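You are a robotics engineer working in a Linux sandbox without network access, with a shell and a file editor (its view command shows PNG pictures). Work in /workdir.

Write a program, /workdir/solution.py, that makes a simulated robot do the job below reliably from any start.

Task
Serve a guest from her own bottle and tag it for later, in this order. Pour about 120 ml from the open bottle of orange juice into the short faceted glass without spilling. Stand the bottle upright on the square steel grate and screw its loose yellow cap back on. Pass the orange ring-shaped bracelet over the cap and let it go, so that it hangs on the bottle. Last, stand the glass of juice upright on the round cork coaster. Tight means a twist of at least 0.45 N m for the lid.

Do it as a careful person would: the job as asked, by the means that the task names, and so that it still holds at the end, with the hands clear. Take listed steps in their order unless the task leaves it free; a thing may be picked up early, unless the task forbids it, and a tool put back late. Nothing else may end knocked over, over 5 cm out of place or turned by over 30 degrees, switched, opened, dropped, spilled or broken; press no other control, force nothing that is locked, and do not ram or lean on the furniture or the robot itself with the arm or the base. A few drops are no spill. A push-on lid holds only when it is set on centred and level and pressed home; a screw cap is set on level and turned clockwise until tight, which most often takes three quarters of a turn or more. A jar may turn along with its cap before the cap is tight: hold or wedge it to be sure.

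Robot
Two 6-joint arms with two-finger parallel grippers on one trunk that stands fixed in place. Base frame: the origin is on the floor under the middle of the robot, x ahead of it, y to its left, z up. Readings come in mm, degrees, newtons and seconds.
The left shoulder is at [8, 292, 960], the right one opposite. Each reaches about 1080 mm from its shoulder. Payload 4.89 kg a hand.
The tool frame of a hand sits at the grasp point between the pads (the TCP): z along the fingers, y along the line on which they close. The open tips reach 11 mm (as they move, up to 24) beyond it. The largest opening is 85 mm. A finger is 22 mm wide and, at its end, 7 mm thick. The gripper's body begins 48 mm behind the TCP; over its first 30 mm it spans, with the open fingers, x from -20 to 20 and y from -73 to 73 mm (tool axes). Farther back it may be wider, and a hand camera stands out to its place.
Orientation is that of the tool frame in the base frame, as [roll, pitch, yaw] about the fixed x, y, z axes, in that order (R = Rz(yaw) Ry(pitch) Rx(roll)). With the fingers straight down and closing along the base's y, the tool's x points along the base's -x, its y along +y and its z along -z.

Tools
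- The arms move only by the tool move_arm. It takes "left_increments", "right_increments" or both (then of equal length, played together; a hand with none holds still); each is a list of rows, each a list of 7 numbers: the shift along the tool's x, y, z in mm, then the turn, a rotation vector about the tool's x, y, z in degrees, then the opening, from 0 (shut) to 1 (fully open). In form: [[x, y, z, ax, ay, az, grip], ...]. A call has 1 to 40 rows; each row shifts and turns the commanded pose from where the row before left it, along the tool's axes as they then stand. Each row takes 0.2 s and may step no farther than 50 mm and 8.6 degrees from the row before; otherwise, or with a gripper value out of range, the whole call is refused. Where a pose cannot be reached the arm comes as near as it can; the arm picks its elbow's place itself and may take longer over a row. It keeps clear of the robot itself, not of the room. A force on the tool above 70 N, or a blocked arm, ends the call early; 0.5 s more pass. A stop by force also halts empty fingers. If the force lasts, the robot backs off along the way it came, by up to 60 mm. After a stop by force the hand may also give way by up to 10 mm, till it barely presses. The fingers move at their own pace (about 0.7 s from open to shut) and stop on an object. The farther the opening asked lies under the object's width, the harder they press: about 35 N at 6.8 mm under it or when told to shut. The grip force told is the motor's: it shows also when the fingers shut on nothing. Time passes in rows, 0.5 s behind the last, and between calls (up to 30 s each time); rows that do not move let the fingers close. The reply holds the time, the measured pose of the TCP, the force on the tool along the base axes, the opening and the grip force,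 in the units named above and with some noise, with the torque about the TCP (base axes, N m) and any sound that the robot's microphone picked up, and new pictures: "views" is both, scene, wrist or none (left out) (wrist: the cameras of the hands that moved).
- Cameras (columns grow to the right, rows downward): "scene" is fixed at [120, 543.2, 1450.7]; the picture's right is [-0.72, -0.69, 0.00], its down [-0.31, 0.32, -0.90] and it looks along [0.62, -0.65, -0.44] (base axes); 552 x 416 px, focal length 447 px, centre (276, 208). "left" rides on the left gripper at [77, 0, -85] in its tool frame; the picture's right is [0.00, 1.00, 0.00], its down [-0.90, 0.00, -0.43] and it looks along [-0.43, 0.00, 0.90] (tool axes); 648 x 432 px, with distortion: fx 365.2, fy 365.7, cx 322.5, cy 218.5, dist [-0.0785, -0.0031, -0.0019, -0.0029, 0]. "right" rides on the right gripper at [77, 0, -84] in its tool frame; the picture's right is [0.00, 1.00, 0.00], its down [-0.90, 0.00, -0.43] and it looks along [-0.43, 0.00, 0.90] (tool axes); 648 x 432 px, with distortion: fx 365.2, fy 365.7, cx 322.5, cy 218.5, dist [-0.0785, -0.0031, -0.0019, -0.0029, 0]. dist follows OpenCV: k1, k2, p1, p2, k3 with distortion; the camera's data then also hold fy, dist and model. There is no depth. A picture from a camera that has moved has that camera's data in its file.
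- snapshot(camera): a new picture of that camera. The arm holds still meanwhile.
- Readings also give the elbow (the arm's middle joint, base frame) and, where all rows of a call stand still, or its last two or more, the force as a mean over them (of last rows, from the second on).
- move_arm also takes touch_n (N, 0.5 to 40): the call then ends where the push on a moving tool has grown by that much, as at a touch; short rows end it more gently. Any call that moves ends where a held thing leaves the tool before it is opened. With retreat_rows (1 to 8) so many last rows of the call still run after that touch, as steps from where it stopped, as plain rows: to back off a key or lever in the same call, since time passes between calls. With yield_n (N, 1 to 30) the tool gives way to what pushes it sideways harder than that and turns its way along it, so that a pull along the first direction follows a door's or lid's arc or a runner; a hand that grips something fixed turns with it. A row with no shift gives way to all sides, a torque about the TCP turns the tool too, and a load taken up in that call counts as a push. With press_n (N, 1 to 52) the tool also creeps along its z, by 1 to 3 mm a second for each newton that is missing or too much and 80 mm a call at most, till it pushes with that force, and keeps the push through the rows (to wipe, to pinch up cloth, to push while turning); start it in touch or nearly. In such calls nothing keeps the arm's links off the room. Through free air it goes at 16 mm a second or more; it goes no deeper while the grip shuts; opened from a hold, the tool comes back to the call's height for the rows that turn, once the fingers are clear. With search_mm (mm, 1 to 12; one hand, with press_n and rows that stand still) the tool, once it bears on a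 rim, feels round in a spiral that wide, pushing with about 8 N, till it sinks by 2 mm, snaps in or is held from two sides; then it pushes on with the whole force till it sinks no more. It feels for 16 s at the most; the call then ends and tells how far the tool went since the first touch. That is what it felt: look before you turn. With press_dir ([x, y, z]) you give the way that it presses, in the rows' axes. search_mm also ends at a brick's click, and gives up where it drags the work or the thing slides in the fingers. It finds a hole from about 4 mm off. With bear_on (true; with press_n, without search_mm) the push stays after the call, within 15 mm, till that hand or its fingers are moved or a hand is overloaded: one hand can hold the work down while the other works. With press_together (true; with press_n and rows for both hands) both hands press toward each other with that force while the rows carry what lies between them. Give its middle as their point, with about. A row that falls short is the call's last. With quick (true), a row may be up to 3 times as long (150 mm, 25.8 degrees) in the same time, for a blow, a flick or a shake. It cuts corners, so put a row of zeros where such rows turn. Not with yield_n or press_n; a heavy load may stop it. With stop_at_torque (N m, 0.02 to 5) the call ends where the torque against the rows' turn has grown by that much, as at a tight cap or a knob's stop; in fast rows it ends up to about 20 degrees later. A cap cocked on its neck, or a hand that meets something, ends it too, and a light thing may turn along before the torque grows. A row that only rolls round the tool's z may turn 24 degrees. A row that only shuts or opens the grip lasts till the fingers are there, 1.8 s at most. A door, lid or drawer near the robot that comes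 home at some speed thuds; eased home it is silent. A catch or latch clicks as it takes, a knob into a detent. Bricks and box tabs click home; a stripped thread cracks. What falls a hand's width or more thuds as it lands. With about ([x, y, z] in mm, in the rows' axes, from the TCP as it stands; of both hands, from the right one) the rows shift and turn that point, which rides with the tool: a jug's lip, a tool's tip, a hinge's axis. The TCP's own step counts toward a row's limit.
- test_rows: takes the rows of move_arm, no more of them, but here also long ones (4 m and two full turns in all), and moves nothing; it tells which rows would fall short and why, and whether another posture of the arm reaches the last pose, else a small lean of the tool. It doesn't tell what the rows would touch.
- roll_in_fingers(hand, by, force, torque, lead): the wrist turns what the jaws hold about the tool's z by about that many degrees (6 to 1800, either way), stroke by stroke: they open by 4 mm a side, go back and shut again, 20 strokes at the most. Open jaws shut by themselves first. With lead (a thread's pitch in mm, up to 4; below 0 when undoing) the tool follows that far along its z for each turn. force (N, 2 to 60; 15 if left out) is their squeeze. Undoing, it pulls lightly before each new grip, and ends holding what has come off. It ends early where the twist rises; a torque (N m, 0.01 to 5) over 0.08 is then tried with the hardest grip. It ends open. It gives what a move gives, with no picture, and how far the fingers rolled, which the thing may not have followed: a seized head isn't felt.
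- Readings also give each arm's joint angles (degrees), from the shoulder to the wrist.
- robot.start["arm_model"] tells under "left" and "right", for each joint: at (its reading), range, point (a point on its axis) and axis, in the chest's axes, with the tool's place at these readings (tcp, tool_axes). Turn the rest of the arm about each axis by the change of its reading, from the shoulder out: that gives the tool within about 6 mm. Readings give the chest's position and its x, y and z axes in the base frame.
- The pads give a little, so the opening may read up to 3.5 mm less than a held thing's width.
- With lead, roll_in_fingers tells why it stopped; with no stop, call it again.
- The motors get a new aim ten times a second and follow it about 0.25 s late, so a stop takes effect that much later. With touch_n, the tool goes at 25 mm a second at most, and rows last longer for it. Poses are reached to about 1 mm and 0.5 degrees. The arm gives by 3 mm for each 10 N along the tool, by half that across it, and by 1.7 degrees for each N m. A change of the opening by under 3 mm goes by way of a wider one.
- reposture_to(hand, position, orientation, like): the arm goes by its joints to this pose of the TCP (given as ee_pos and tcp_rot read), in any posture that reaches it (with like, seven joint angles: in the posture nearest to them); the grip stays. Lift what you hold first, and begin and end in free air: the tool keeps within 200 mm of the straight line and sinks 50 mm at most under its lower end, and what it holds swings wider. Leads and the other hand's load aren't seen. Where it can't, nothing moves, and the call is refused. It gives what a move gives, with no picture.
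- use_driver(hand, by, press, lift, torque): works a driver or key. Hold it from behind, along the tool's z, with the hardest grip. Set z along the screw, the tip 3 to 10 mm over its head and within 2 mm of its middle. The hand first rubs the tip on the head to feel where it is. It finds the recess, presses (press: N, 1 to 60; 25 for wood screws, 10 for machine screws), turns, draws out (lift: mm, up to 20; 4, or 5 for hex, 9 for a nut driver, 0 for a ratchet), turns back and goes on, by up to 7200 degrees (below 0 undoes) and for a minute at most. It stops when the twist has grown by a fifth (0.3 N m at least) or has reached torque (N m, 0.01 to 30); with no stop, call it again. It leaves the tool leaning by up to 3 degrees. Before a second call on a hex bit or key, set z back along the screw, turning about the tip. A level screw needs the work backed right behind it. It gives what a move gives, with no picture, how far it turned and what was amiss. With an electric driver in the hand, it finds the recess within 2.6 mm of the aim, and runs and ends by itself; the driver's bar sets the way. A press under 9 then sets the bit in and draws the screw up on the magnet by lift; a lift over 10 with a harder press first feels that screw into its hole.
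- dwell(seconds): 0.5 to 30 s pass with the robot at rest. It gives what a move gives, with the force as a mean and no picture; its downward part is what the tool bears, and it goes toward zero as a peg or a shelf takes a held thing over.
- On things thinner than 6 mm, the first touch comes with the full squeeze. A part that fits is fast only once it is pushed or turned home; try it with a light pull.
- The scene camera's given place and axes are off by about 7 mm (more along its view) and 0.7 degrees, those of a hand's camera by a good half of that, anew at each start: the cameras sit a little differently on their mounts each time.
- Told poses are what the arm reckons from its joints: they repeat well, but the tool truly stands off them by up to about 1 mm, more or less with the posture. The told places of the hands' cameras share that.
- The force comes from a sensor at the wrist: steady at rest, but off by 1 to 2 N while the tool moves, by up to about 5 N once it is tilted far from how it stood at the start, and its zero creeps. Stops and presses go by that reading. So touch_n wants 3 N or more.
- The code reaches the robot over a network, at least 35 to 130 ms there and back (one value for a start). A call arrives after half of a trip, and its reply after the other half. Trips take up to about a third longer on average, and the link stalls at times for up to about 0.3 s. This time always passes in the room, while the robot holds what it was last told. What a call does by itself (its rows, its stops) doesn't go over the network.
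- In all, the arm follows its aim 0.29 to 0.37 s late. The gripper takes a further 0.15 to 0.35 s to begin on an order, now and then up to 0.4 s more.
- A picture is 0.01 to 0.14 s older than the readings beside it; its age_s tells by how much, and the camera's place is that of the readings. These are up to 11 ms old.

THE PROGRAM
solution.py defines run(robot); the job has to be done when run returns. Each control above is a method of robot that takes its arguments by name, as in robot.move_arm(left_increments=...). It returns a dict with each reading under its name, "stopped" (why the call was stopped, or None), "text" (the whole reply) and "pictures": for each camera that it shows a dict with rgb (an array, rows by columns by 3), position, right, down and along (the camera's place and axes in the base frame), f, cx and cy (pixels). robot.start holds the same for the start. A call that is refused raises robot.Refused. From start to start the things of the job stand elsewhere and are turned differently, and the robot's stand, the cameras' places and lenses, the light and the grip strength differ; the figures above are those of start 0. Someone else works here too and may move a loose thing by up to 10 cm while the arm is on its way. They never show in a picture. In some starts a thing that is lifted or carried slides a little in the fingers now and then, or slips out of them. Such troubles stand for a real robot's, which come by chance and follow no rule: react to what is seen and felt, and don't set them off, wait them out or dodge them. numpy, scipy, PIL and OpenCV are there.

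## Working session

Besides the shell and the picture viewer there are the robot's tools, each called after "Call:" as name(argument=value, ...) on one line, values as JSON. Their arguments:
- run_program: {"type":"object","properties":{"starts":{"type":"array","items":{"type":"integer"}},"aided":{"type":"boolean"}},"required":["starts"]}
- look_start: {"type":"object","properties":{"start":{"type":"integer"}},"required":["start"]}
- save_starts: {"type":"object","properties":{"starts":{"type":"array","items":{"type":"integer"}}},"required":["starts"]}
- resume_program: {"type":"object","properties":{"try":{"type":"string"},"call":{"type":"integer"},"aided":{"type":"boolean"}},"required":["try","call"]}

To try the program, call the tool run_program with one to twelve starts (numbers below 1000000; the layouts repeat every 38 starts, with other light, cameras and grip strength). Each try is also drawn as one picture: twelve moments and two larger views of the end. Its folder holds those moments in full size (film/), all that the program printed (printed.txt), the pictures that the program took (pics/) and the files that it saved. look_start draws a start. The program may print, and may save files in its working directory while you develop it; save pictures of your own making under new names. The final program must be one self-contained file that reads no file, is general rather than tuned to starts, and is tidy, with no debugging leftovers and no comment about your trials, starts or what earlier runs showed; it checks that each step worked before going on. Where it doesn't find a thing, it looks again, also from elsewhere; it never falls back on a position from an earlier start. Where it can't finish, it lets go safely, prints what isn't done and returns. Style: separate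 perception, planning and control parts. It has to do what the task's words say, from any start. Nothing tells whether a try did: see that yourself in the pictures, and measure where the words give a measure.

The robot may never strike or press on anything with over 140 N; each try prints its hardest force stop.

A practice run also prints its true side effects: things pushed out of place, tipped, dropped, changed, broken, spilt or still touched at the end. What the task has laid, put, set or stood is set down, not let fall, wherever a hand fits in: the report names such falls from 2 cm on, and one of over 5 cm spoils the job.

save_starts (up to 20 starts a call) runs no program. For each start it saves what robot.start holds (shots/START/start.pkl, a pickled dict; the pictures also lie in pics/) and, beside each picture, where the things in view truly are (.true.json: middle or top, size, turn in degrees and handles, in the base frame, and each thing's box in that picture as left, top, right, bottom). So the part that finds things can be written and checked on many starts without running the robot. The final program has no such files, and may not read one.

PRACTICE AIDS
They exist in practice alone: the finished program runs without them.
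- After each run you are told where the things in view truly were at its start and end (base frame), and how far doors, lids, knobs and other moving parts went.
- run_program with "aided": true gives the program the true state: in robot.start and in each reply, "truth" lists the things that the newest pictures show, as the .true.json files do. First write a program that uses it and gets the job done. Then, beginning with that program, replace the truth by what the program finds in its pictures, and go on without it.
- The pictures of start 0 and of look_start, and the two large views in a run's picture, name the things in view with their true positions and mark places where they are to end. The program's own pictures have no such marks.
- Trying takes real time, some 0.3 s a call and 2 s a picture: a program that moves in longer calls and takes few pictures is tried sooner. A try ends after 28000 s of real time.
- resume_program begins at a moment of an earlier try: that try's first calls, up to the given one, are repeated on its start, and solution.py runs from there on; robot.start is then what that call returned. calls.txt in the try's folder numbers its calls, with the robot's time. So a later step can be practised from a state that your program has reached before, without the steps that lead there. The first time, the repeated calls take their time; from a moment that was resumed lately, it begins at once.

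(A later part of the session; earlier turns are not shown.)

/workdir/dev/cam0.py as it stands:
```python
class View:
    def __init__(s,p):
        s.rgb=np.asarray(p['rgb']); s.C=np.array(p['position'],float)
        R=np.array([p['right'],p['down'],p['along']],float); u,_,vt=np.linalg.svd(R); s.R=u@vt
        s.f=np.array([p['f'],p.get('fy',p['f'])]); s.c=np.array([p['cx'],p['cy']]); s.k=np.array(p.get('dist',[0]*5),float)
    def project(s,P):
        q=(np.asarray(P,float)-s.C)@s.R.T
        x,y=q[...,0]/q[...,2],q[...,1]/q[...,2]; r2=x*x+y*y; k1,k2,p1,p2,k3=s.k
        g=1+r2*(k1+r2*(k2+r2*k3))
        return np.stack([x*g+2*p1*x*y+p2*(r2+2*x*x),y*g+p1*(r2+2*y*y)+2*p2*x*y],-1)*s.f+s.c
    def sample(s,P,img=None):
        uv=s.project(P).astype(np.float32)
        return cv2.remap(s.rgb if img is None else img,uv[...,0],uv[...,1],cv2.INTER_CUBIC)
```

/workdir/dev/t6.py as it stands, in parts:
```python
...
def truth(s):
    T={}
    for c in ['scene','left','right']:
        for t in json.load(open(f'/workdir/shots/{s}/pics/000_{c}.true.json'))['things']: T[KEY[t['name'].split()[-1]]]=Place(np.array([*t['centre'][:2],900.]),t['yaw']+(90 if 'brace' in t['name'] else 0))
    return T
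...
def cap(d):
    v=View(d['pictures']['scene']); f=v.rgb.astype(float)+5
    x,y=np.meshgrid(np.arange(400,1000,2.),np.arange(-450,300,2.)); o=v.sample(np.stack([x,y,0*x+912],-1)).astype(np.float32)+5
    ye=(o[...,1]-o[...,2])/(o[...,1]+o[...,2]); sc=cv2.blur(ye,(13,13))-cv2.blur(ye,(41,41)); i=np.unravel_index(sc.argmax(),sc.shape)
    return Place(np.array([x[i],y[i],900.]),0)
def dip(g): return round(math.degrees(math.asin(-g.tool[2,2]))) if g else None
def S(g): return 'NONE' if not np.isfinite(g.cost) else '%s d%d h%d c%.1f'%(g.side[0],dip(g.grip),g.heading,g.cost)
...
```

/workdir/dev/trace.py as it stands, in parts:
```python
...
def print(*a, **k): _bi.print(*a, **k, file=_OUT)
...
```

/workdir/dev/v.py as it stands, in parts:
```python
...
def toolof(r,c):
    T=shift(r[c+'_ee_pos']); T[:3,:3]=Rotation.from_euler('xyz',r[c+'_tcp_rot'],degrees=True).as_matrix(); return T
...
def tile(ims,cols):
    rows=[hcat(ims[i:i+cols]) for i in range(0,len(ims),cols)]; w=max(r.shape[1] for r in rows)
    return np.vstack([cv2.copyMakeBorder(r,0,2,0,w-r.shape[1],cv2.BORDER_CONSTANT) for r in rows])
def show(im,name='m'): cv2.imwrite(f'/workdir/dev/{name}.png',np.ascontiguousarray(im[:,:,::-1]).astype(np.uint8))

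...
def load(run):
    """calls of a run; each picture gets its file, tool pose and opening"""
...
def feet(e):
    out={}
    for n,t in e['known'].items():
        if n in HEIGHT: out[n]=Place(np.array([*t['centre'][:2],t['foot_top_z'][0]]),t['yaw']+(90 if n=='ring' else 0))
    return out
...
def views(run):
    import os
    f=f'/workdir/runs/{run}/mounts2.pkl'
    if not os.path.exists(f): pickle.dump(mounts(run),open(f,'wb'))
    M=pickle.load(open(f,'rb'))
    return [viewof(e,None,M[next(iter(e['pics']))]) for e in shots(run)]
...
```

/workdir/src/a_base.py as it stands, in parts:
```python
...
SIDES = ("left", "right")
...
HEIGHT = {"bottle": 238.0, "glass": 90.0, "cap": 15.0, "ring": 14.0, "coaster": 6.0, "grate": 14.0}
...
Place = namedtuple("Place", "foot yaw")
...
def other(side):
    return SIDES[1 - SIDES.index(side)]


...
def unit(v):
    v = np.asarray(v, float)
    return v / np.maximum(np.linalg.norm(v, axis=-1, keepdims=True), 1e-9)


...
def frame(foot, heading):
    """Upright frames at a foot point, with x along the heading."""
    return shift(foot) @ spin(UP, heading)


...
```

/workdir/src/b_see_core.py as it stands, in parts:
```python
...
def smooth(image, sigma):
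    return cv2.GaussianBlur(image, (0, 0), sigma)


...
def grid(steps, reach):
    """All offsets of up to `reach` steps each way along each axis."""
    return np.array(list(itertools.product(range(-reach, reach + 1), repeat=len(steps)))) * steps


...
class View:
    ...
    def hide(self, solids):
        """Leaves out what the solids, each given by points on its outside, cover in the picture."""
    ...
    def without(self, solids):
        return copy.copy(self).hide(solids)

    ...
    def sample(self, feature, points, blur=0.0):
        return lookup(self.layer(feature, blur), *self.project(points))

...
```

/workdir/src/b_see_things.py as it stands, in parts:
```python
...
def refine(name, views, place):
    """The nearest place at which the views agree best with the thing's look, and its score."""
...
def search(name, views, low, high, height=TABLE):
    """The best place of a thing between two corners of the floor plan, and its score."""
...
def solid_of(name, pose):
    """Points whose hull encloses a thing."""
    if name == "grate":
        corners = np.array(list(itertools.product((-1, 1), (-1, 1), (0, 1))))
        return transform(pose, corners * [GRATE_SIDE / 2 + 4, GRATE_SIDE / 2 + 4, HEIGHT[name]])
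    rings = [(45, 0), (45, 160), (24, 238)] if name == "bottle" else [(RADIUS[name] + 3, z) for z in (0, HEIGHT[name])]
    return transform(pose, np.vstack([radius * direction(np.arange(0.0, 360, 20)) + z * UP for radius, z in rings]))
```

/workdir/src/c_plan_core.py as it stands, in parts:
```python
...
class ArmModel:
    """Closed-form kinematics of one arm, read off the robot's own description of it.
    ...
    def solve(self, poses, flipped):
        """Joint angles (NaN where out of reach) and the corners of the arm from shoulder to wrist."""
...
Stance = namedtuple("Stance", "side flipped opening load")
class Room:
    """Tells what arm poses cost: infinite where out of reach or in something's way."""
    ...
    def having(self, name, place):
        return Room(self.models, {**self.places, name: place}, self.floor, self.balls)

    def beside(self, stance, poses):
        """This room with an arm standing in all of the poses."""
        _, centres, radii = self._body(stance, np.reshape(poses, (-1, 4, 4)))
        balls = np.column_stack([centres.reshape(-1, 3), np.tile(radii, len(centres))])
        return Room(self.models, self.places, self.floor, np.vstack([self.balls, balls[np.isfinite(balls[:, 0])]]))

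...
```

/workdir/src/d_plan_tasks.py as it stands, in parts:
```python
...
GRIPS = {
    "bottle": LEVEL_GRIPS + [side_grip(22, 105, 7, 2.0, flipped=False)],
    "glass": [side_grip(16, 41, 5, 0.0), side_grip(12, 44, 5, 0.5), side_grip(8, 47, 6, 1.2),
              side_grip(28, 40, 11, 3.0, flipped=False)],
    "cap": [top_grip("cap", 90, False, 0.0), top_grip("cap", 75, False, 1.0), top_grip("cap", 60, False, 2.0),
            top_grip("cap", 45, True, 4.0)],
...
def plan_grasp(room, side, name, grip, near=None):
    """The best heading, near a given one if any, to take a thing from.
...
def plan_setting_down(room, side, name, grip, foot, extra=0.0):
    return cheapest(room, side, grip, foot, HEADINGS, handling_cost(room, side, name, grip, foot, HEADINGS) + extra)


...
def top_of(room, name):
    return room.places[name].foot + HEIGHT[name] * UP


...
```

```bash
cd /workdir && cat > dev/t27.py <<'E'
exec(open('/workdir/dev/t6.py').read().split("if __name__")[0])
for s in (1,7,20,21,23,22,29,33,37):
    d=pickle.load(open(f'/workdir/shots/{s}/start.pkl','rb')); M={a:ArmModel(d,a) for a in SIDES}
    P=truth(s); P.setdefault('cap',cap(d)); R=Room(M,P)
    print(s,{k:v.foot[:2].astype(int).tolist() for k,v in P.items()})
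    R2=R.having('bottle',Place(top_of(R,'grate'),0)).without('cap','ring')
    for side in SIDES:
      for g in GRIPS['glass']:
        a=plan_grasp(R if s in (1,7,23) else R2,side,'glass',g); b=plan_setting_down(R2,side,'glass',g,top_of(R,'coaster'))
        def roll(x,foot): return '' if x.side is None else M[side].solve((frame(foot,x.heading)@g.tool)[None],g.flipped)[0][0].round()
        if a.side or b.side: print('   ',side,dip(g),'take',S(a),roll(a,P['glass'].foot),' put',S(b),roll(b,top_of(R,'coaster')))
E
python dev/t27.py
```

```text
1 {'bottle': [1062, -203], 'glass': [1079, 174], 'grate': [903, -29], 'ring': [712, -306], 'coaster': [884, 335], 'cap': [716, -64]}
    left 16 take NONE   put l d16 h-5 c0.0 [ -7.  38.  81.  12. -79.  -3.]
    left 12 take NONE   put l d12 h-5 c0.5 [ -7.  37.  84.  19. -78.  -3.]
    left 8 take NONE   put l d8 h-5 c1.2 [ -7.  37.  87.  25. -78.  -2.]
    left 28 take l d28 h10 c3.8 [  11.   75.   31.  166.  108. -170.]  put l d28 h20 c3.1 [   3.   45.   92.  197.  110. -169.]
7 {'bottle': [1004, -106], 'glass': [1085, 275], 'grate': [709, 137], 'ring': [735, -238], 'coaster': [607, 322], 'cap': [776, 18]}
    left 16 take NONE   put l d16 h0 c0.0 [ -7.   6. 128.  28. -83.  -2.]
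    left 12 take NONE   put l d12 h0 c0.5 [ -7.   6. 131.  34. -83.  -1.]
    left 8 take l d8 h-10 c2.3 [ -2.  71.  22.  -5. -78.  -2.]  put l d8 h0 c1.2 [ -7.   6. 133.  41. -83.  -1.]
    left 28 take l d28 h-20 c3.0 [ -5.  68.  45. 173.  68. 168.]  put l d28 h15 c3.1 [   4.   24.  139.  224.  107. -171.]
    right 16 take NONE   put r d16 h55 c0.0 [ 42.  50.  58.   2. -77.  -4.]
    right 12 take NONE   put r d12 h55 c0.5 [ 42.  49.  62.   9. -77.  -3.]
    right 8 take NONE   put r d8 h55 c1.2 [ 42.  48.  65.  15. -77.  -2.]
    right 28 take NONE   put r d28 h60 c3.0 [ 41.  52.  78. 190.  73. 171.]
20 {'bottle': [762, -181], 'glass': [1031, -36], 'grate': [587, 54], 'ring': [1038, -245], 'coaster': [987, 212], 'cap': [750, -94]}
    left 16 take NONE   put l d16 h-15 c0.0 [  1.  55.  49.  -3. -77.  -4.]
    left 12 take NONE   put l d12 h-15 c0.5 [  1.  54.  53.   5. -76.  -3.]
    left 8 take NONE   put l d8 h-15 c1.2 [  1.  53.  57.  12. -76.  -2.]
    left 28 take l d28 h-35 c3.5 [ 14.  76.  28. 164.  71. 170.]  put l d28 h-20 c3.0 [ -0.  55.  71. 186.  72. 170.]
    right 28 take r d28 h30 c3.0 [ 10.  69.  42. 172.  72. 170.]  put NONE 
21 {'bottle': [537, -20], 'glass': [850, -120], 'grate': [695, 51], 'ring': [705, -333], 'coaster': [811, 237], 'cap': [566, -100]}
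    left 16 take NONE   put l d16 h-15 c0.0 [ -1.  31.  92.  17. -74.  -5.]
    left 12 take NONE   put l d12 h-15 c0.5 [ -2.  31.  95.  23. -74.  -4.]
    left 8 take NONE   put l d8 h-15 c1.2 [ -2.  30.  97.  30. -74.  -2.]
    left 28 take l d28 h25 c3.6 [  38.   71.   36.  147.  142. -137.]  put l d28 h-20 c3.0 [ -3.  38. 107. 205.  70. 169.]
    right 16 take r d16 h20 c0.0 [  8.  40.  78.  11. -79.  -3.]  put NONE 
    right 12 take r d12 h20 c0.5 [  8.  39.  81.  18. -79.  -2.]  put NONE 
    right 8 take r d8 h20 c1.2 [  8.  39.  83.  24. -78.  -2.]  put NONE 
    right 28 take r d28 h30 c3.0 [  5.  45.  94. 198.  68. 168.]  put r d28 h-10 c4.8 [  44.   76.   25.  149.  136. -147.]
23 {'bottle': [1042, -171], 'glass': [933, 2], 'grate': [682, 85], 'ring': [708, -441], 'coaster': [668, 260], 'cap': [694, -114]}
    left 16 take l d16 h-40 c0.2 [ 11.  61.  38.  -9. -62.  -9.]  put l d16 h-15 c0.0 [ -5.  14. 118.  25. -70.  -6.]
    left 12 take l d12 h-45 c0.6 [  9.  61.  40.  -4. -55.  -9.]  put l d12 h-10 c0.5 [ -2.  14. 120.  32. -78.  -3.]
    left 8 take l d8 h-55 c1.5 [  6.  65.  34.  -3. -42.  -9.]  put l d8 h-10 c1.2 [ -3.  14. 122.  39. -78.  -2.]
    left 28 take l d28 h-65 c3.2 [  6.  62.  55. 161.  41. 142.]  put l d28 h10 c3.1 [   9.   29.  127.  217.  107. -171.]
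    right 16 take r d16 h25 c0.0 [ 16.  59.  43.  -5. -81.  -3.]  put r d16 h20 c0.1 [  46.   55.   49.   -4. -115.    8.]
    right 12 take r d12 h40 c0.5 [ 11.  60.  43.  -1. -61.  -7.]  put r d12 h25 c0.6 [  45.   52.   57.    6. -110.    4.]
    right 8 take r d8 h45 c1.3 [  9.  60.  44.   4. -55.  -6.]  put r d8 h35 c1.3 [ 42.  48.  65.  16. -96.   1.]
    right 28 take r d28 h50 c3.2 [  9.  59.  62. 176.  55. 158.]  put r d28 h25 c3.1 [  44.   53.   75.  189.  107. -171.]
22 {'bottle': [993, -31], 'glass': [1051, -154], 'grate': [565, -260], 'ring': [838, -430], 'coaster': [556, 134], 'cap': [700, -225]}
    left 16 take NONE   put l d16 h-30 c0.0 [  6.   7. 127.  27. -67.  -7.]
    left 12 take NONE   put l d12 h-30 c0.5 [  6.   7. 129.  33. -67.  -5.]
    left 8 take NONE   put l d8 h-30 c1.2 [  6.   8. 131.  40. -66.  -4.]
    left 28 take NONE   put l d28 h-5 c3.1 [  24.   25.  136.  222.  107. -171.]
    right 16 take NONE   put r d16 h50 c0.0 [ 32.  28.  98.  19. -73.  -5.]
    right 12 take r d12 h15 c2.6 [  5.  71.  20. -11. -80.  -2.]  put r d12 h50 c0.5 [ 32.  27. 100.  25. -72.  -4.]
    right 8 take r d8 h15 c1.9 [  5.  68.  28.  -2. -80.  -1.]  put r d8 h50 c1.2 [ 32.  27. 103.  32. -72.  -3.]
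    right 28 take r d28 h25 c3.1 [  3.  66.  49. 175.  70. 169.]  put r d28 h55 c3.0 [ 30.  35. 113. 208.  68. 168.]
29 {'bottle': [928, -68], 'glass': [1078, 271], 'grate': [879, 177], 'ring': [1005, -305], 'coaster': [621, 171], 'cap': [776, -140]}
    left 16 take NONE   put l d16 h-25 c0.0 [  2.  13. 120.  25. -68.  -7.]
    left 12 take l d12 h-10 c2.4 [ -2.  72.  17. -13. -78.  -3.]  put l d12 h-25 c0.5 [  2.  13. 122.  32. -68.  -5.]
    left 8 take l d8 h-15 c2.0 [ -4.  69.  25.  -4. -72.  -3.]  put l d8 h-25 c1.2 [  2.  13. 125.  39. -67.  -3.]
    left 28 take l d28 h-20 c3.0 [ -4.  67.  47. 174.  69. 168.]  put l d28 h5 c3.1 [  20.   29.  128.  216.  112. -167.]
    right 16 take NONE   put r d16 h45 c0.0 [ 34.  36.  84.  13. -79.  -3.]
    right 12 take NONE   put r d12 h45 c0.5 [ 34.  35.  87.  20. -79.  -2.]
    right 8 take NONE   put r d8 h45 c1.2 [ 34.  35.  89.  26. -79.  -2.]
    right 28 take NONE   put r d28 h55 c3.0 [ 30.  41. 100. 201.  68. 168.]
33 {'bottle': [827, 29], 'glass': [936, 192], 'grate': [610, -33], 'ring': [811, -367], 'coaster': [1069, 243], 'cap': [804, -132]}
    left 16 take l d16 h-15 c0.0 [  3.  48.  63.   5. -78.  -3.]  put NONE 
    left 12 take l d12 h-15 c0.5 [  3.  47.  66.  11. -78.  -3.]  put l d12 h-10 c1.9 [  0.  70.  20. -11. -80.  -2.]
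    left 8 take l d8 h-15 c1.2 [  3.  46.  70.  18. -78.  -2.]  put l d8 h-10 c1.7 [  0.  67.  29.  -2. -80.  -1.]
    left 28 take l d28 h-25 c3.0 [ -0.  51.  81. 191.  68. 168.]  put l d28 h-20 c3.0 [ -2.  65.  49. 175.  70. 169.]
    right 28 take r d28 h60 c4.2 [ 20.  79.  21. 155.  55. 158.]  put NONE 
37 {'bottle': [890, -41], 'glass': [1024, 94], 'grate': [686, -11], 'ring': [659, -299], 'coaster': [903, 76], 'cap': [643, -150]}
    left 16 take NONE   put l d16 h-25 c0.0 [ 10.  49.  61.   3. -75.  -4.]
    left 12 take l d12 h-30 c2.7 [  5.  71.  21. -12. -66.  -5.]  put l d12 h-25 c0.5 [ 10.  48.  65.  10. -75.  -3.]
    left 8 take l d8 h-35 c2.5 [  4.  70.  25.  -5. -59.  -5.]  put l d8 h-25 c1.2 [ 10.  47.  68.  17. -75.  -2.]
    left 28 take l d28 h-55 c3.3 [  1.  70.  40. 157.  44. 147.]  put l d28 h-30 c3.0 [  8.  51.  80. 191.  71. 169.]
    right 16 take NONE   put r d16 h55 c1.8 [ 13.  70.  19. -22. -50. -14.]
    right 12 take NONE   put r d12 h55 c1.6 [ 13.  67.  28. -11. -49. -11.]
    right 8 take NONE   put r d8 h60 c1.8 [ 12.  68.  28.  -6. -42.  -9.]
    right 28 take r d28 h40 c6.3 [ 16.  84.  11. 155.  69. 168.]  put r d28 h65 c3.2 [ 12.  62.  55. 165.  45. 148.]
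```

```bash
cd /workdir && for r in runs/01*; do f=$r/trace.txt; [ -f $f ] || f=$r/printed.txt; echo $r; grep -E "^ 60.0|juice [1-9]" $f | head -2 | cut -c1-400; done; cat > dev/t28.py <<'E'
exec(open('/workdir/dev/v.py').read())
for run in ('011_start8','011_start3'):
    L=load(run); out=[]
    for e in L:
        if e['call']=='move_arm' and 'tip' in e['tags']: out.append('%.1f'%e['r']['time'])
    print(' '.join(out))
E
python dev/t28.py; tail -25 runs/011_start8/printed.txt | cut -c1-600
```

```text
runs/010_start10
  132 #110 put; juice 114
runs/010_start2
  126 #108 put; juice 111
runs/010_start3
runs/010_start8
  125 #108 put; juice 119
runs/011_start1
runs/011_start2
 60.0:0 63.0:0 66.0:0 69.0:0 70.0:0 71.0:0 72.0:0 73.0:0 74.0:0 75.0:18 75.5:28 75.5:37 75.5:42 75.5:53 75.5:50 76.0:55 76.5:65 77.0:73 77.5:77 77.5:85 77.5:87 77.5:90 77.5:93 78.0:97 78.0:103 78.0:106 78.0:108 78.0:110 78.5:111 79.0:118
 112 #103 ===== stand_bottle juice 117
runs/011_start3
 60.0:0 63.0:0 66.0:0 69.0:0 70.0:0 71.0:0 72.0:0 73.0:0 74.0:0 75.0:11 75.5:24 75.5:33 75.5:37 75.5:44 75.5:47 76.0:48 76.5:56 77.0:59 77.5:70 77.5:76 77.5:82 77.5:91 77.5:89 77.5:91 78.0:92 78.5:100 78.5:107 78.5:113
 111 #100 ===== stand_bottle juice 112
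runs/011_start8
 60.0:0 63.0:0 66.0:0 69.0:0 70.0:0 71.0:0 72.0:0 73.0:6 73.5:12 74.0:18 74.5:26 74.5:32 74.5:36 75.0:39 75.5:43 76.0:50 76.5:62 76.5:64 76.5:72 76.5:76 77.0:80 77.5:86 77.5:89 77.5:95 77.5:103 77.5:105 77.5:106 77.5:109 78.0:110 78.5:110 79.0:116 79.5:125
 117 #108 ===== stand_bottle juice 133
75.4 76.5 77.5 78.5 79.5 80.5 81.5 82.5 83.6 84.6 85.7 86.7 87.8 88.9 90.0 91.1 92.1 93.1 94.2 95.2 96.2 97.2 98.3 99.3 100.3 101.5 102.5 103.5 104.5 105.7 106.7 107.7 109.2 117.2
74.2 75.3 76.3 77.2 78.2 79.2 80.2 81.2 82.1 83.1 84.1 85.1 86.1 87.1 88.1 89.1 90.1 91.1 92.1 93.3 94.3 95.5 96.5 97.5 98.5 99.5 100.5 101.5 102.7 110.6
Setback: the neck is not where it was.
Setback: the neck is not where it was.
Setback: the neck is not where it was.
 480 #290 spot l grate off inf err [4.7 1.3] MOVED?
 482 #292 spot l grate off 333.7 err [-274.9 -180.8] MOVED?
 485 #294 spot l grate off inf err [-274.9 -180.8] MOVED?
 487 #296 spot l grate off 305.5 err [-31.5   3.9] MOVED?
 489 #298 spot l grate off inf err [-31.5   3.9] MOVED?
Setback: the neck is not where it was.
 524 #319 ===== leave juice 133
Not done: screw the cap tight.
Not done: hang the bracelet on the bottle.
Not done: stand the glass on the coaster.
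calls 327 pics 108 wall 1537 cpu 36 sim 538.7
```

```bash
cd /workdir && cat > dev/t29.py <<'E'
exec(open('/workdir/dev/v.py').read())
ims=[]
for run in ('011_start8','011_start2','011_start3'):
    V={v.e['n']:v for v in views(run)}
    for e in load(run):
        if e.get('what')=='spot' and e['name']=='grate':
            v=V[e['n']]; T=feet(v.e)['grate']; a=refine('grate',[v],T); b=search('grate',[v],T.foot[:2]-280,T.foot[:2]+280)
            print(run,e['n'],'true %.2f'%a[1],(a[0].foot-T.foot)[:2],'best %.2f'%b[1],(b[0].foot-T.foot)[:2])
            if run=='011_start8': im=v.rgb.astype(np.uint8)[::2,::2].copy(); cv2.putText(im,str(e['n']),(3,15),0,0.5,(255,255,0)); ims.append(im)
show(tile(ims,4))
E
python dev/t29.py
```

```text
011_start8 110 true 0.02 [-8.47 14.49] best 0.48 [0.17 1.8 ]
011_start8 113 true 0.33 [ -1.05 -26.53] best 0.34 [ 27.16 -43.2 ]
011_start8 290 true 0.02 [-3.99 13.16] best 0.29 [ 193.08 -279.65]
011_start8 292 true 0.05 [9.1 8.4] best 0.27 [-273.49 -155.14]
011_start8 294 true 0.20 [-34.23 -32.55] best 0.27 [ -51.3  -250.63]
011_start8 296 true 0.40 [-22.47  -9.8 ] best 0.40 [-22.51  -9.84]
011_start8 298 true 0.30 [  0.98 -24.99] best 0.36 [ 316.99 -214.98]
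011_start8 300 true 0.29 [ -9.45 -32.55] best 0.44 [-44.11   8.68]
011_start8 302 true 0.30 [  2.52 -28.84] best 0.38 [ 319.79 -225.08]
011_start8 305 true 0.02 [-7.7  15.26] best 0.40 [ 249.14 -263.97]
011_start2 105 true 0.03 [-2.66 13.65] best 0.48 [-1.49 -4.24]
011_start2 108 true 0.07 [34.65 -0.14] best 0.30 [-3.87 -4.03]
011_start2 245 true 0.04 [-3.22 11.2 ] best 0.35 [-1.91 -0.79]
011_start2 248 true 0.07 [34.65  0.98] best 0.30 [-2.54 -2.77]
011_start3 102 true 0.03 [-14.28   7.21] best 0.49 [ 4.9  -0.25]
011_start3 105 true 0.05 [-29.26   0.21] best 0.27 [ 1.24 -4.71]
```

View /workdir/dev/m.png

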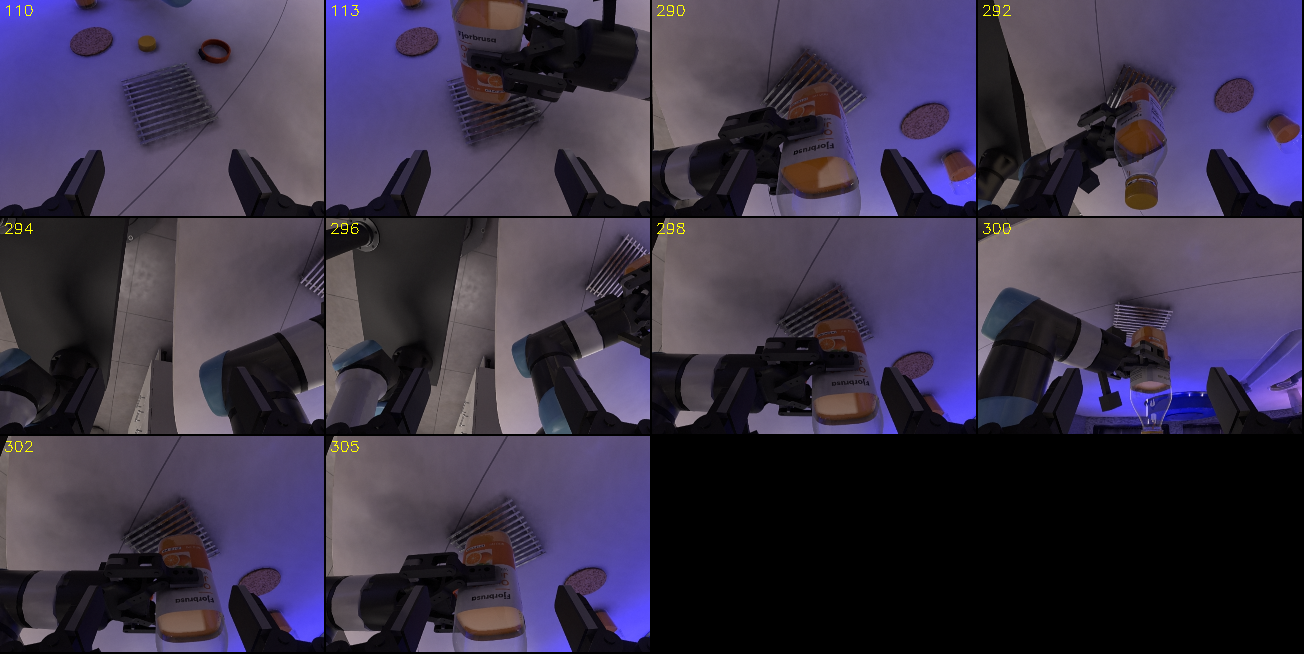

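```bash
cd /workdir && cat > dev/t30.py <<'E'
exec(open('/workdir/dev/v.py').read())
for f in ('c_plan_core','d_plan_tasks'): exec(open(f'/workdir/src/{f}.py').read())
def detail(rgb):
    grey=np.log(rgb.mean(2)+10); return smooth(grey,1.0)-smooth(grey,4.0)
def solids(v,run,loadname):
    L=load(run); s=other(v.side); r=v.e['last']; M={a:ArmModel(L[0]['r'],a) for a in SIDES}
    R=Room(M,{}).beside(Stance(s,r[s+'_joint angles'][5]<0,r[s+'_grip_width'],None),toolof(r,s)); c=unit(grid((1,1,1),1))
    t=v.e['known'][loadname]
    return [b[:3]+b[3]*c for b in R.balls if b[3]>0]+[solid_of(loadname,frame(np.r_[t['centre'][:2],t['foot_top_z'][0]],0.))]
for run in ('011_start8','011_start2','011_start3','010_start2','010_start8','010_start10'):
    V={v.e['n']:v for v in views(run)}
    S=[e for e in load(run) if e.get('what')=='spot' and e['name'] in('grate','coaster')][:2]
    if len(S)<2: continue
    a,b=(V[e['n']] for e in S); name=S[0]['name']; b.hide(solids(b,run,'bottle')); a.hide(solids(a,run,'bottle'))
    foot=S[0]['place'][0]; pts=foot+np.insert(grid((2.,2.),40),2,HEIGHT[name],axis=1); out=[]
    for d in ((0,0),(3,3),(12,0),(0,12),(30,0),(0,30),(25,25),(-40,20),(60,0)):
        x,y=a.sample(detail,pts),b.sample(detail,pts+np.r_[d,0]); ok=np.isfinite(x+y); out.append('%.2f'%np.corrcoef(x[ok],y[ok])[0,1])
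        if d==(0,0): print(run,name,'seen %.2f'%ok.mean(),end=' ')
    print(out)
E
python dev/t30.py
```

```text
011_start8 grate seen 0.50 ['0.82', '0.11', '0.70', '0.27', '-0.57', '-0.38', '-0.17', '-0.42', '0.36']
011_start2 grate seen 0.53 ['0.58', '0.25', '0.47', '-0.20', '-0.17', '0.05', '-0.07', '-0.03', '-0.08']
011_start3 grate seen 0.53 ['0.68', '-0.38', '0.31', '-0.46', '0.32', '-0.33', '0.28', '0.08', '0.08']Traceback (most recent call last):
  File "/workdir/dev/t30.py", line 14, in <module>
    a,b=(V[e['n']] for e in S); name=S[0]['name']; b.hide(solids(b,run,'bottle')); a.hide(solids(a,run,'bottle'))
    ^^^
  File "/workdir/dev/t30.py", line 14, in <genexpr>
    a,b=(V[e['n']] for e in S); name=S[0]['name']; b.hide(solids(b,run,'bottle')); a.hide(solids(a,run,'bottle'))
           ~^^^^^
KeyError: 'n'
```

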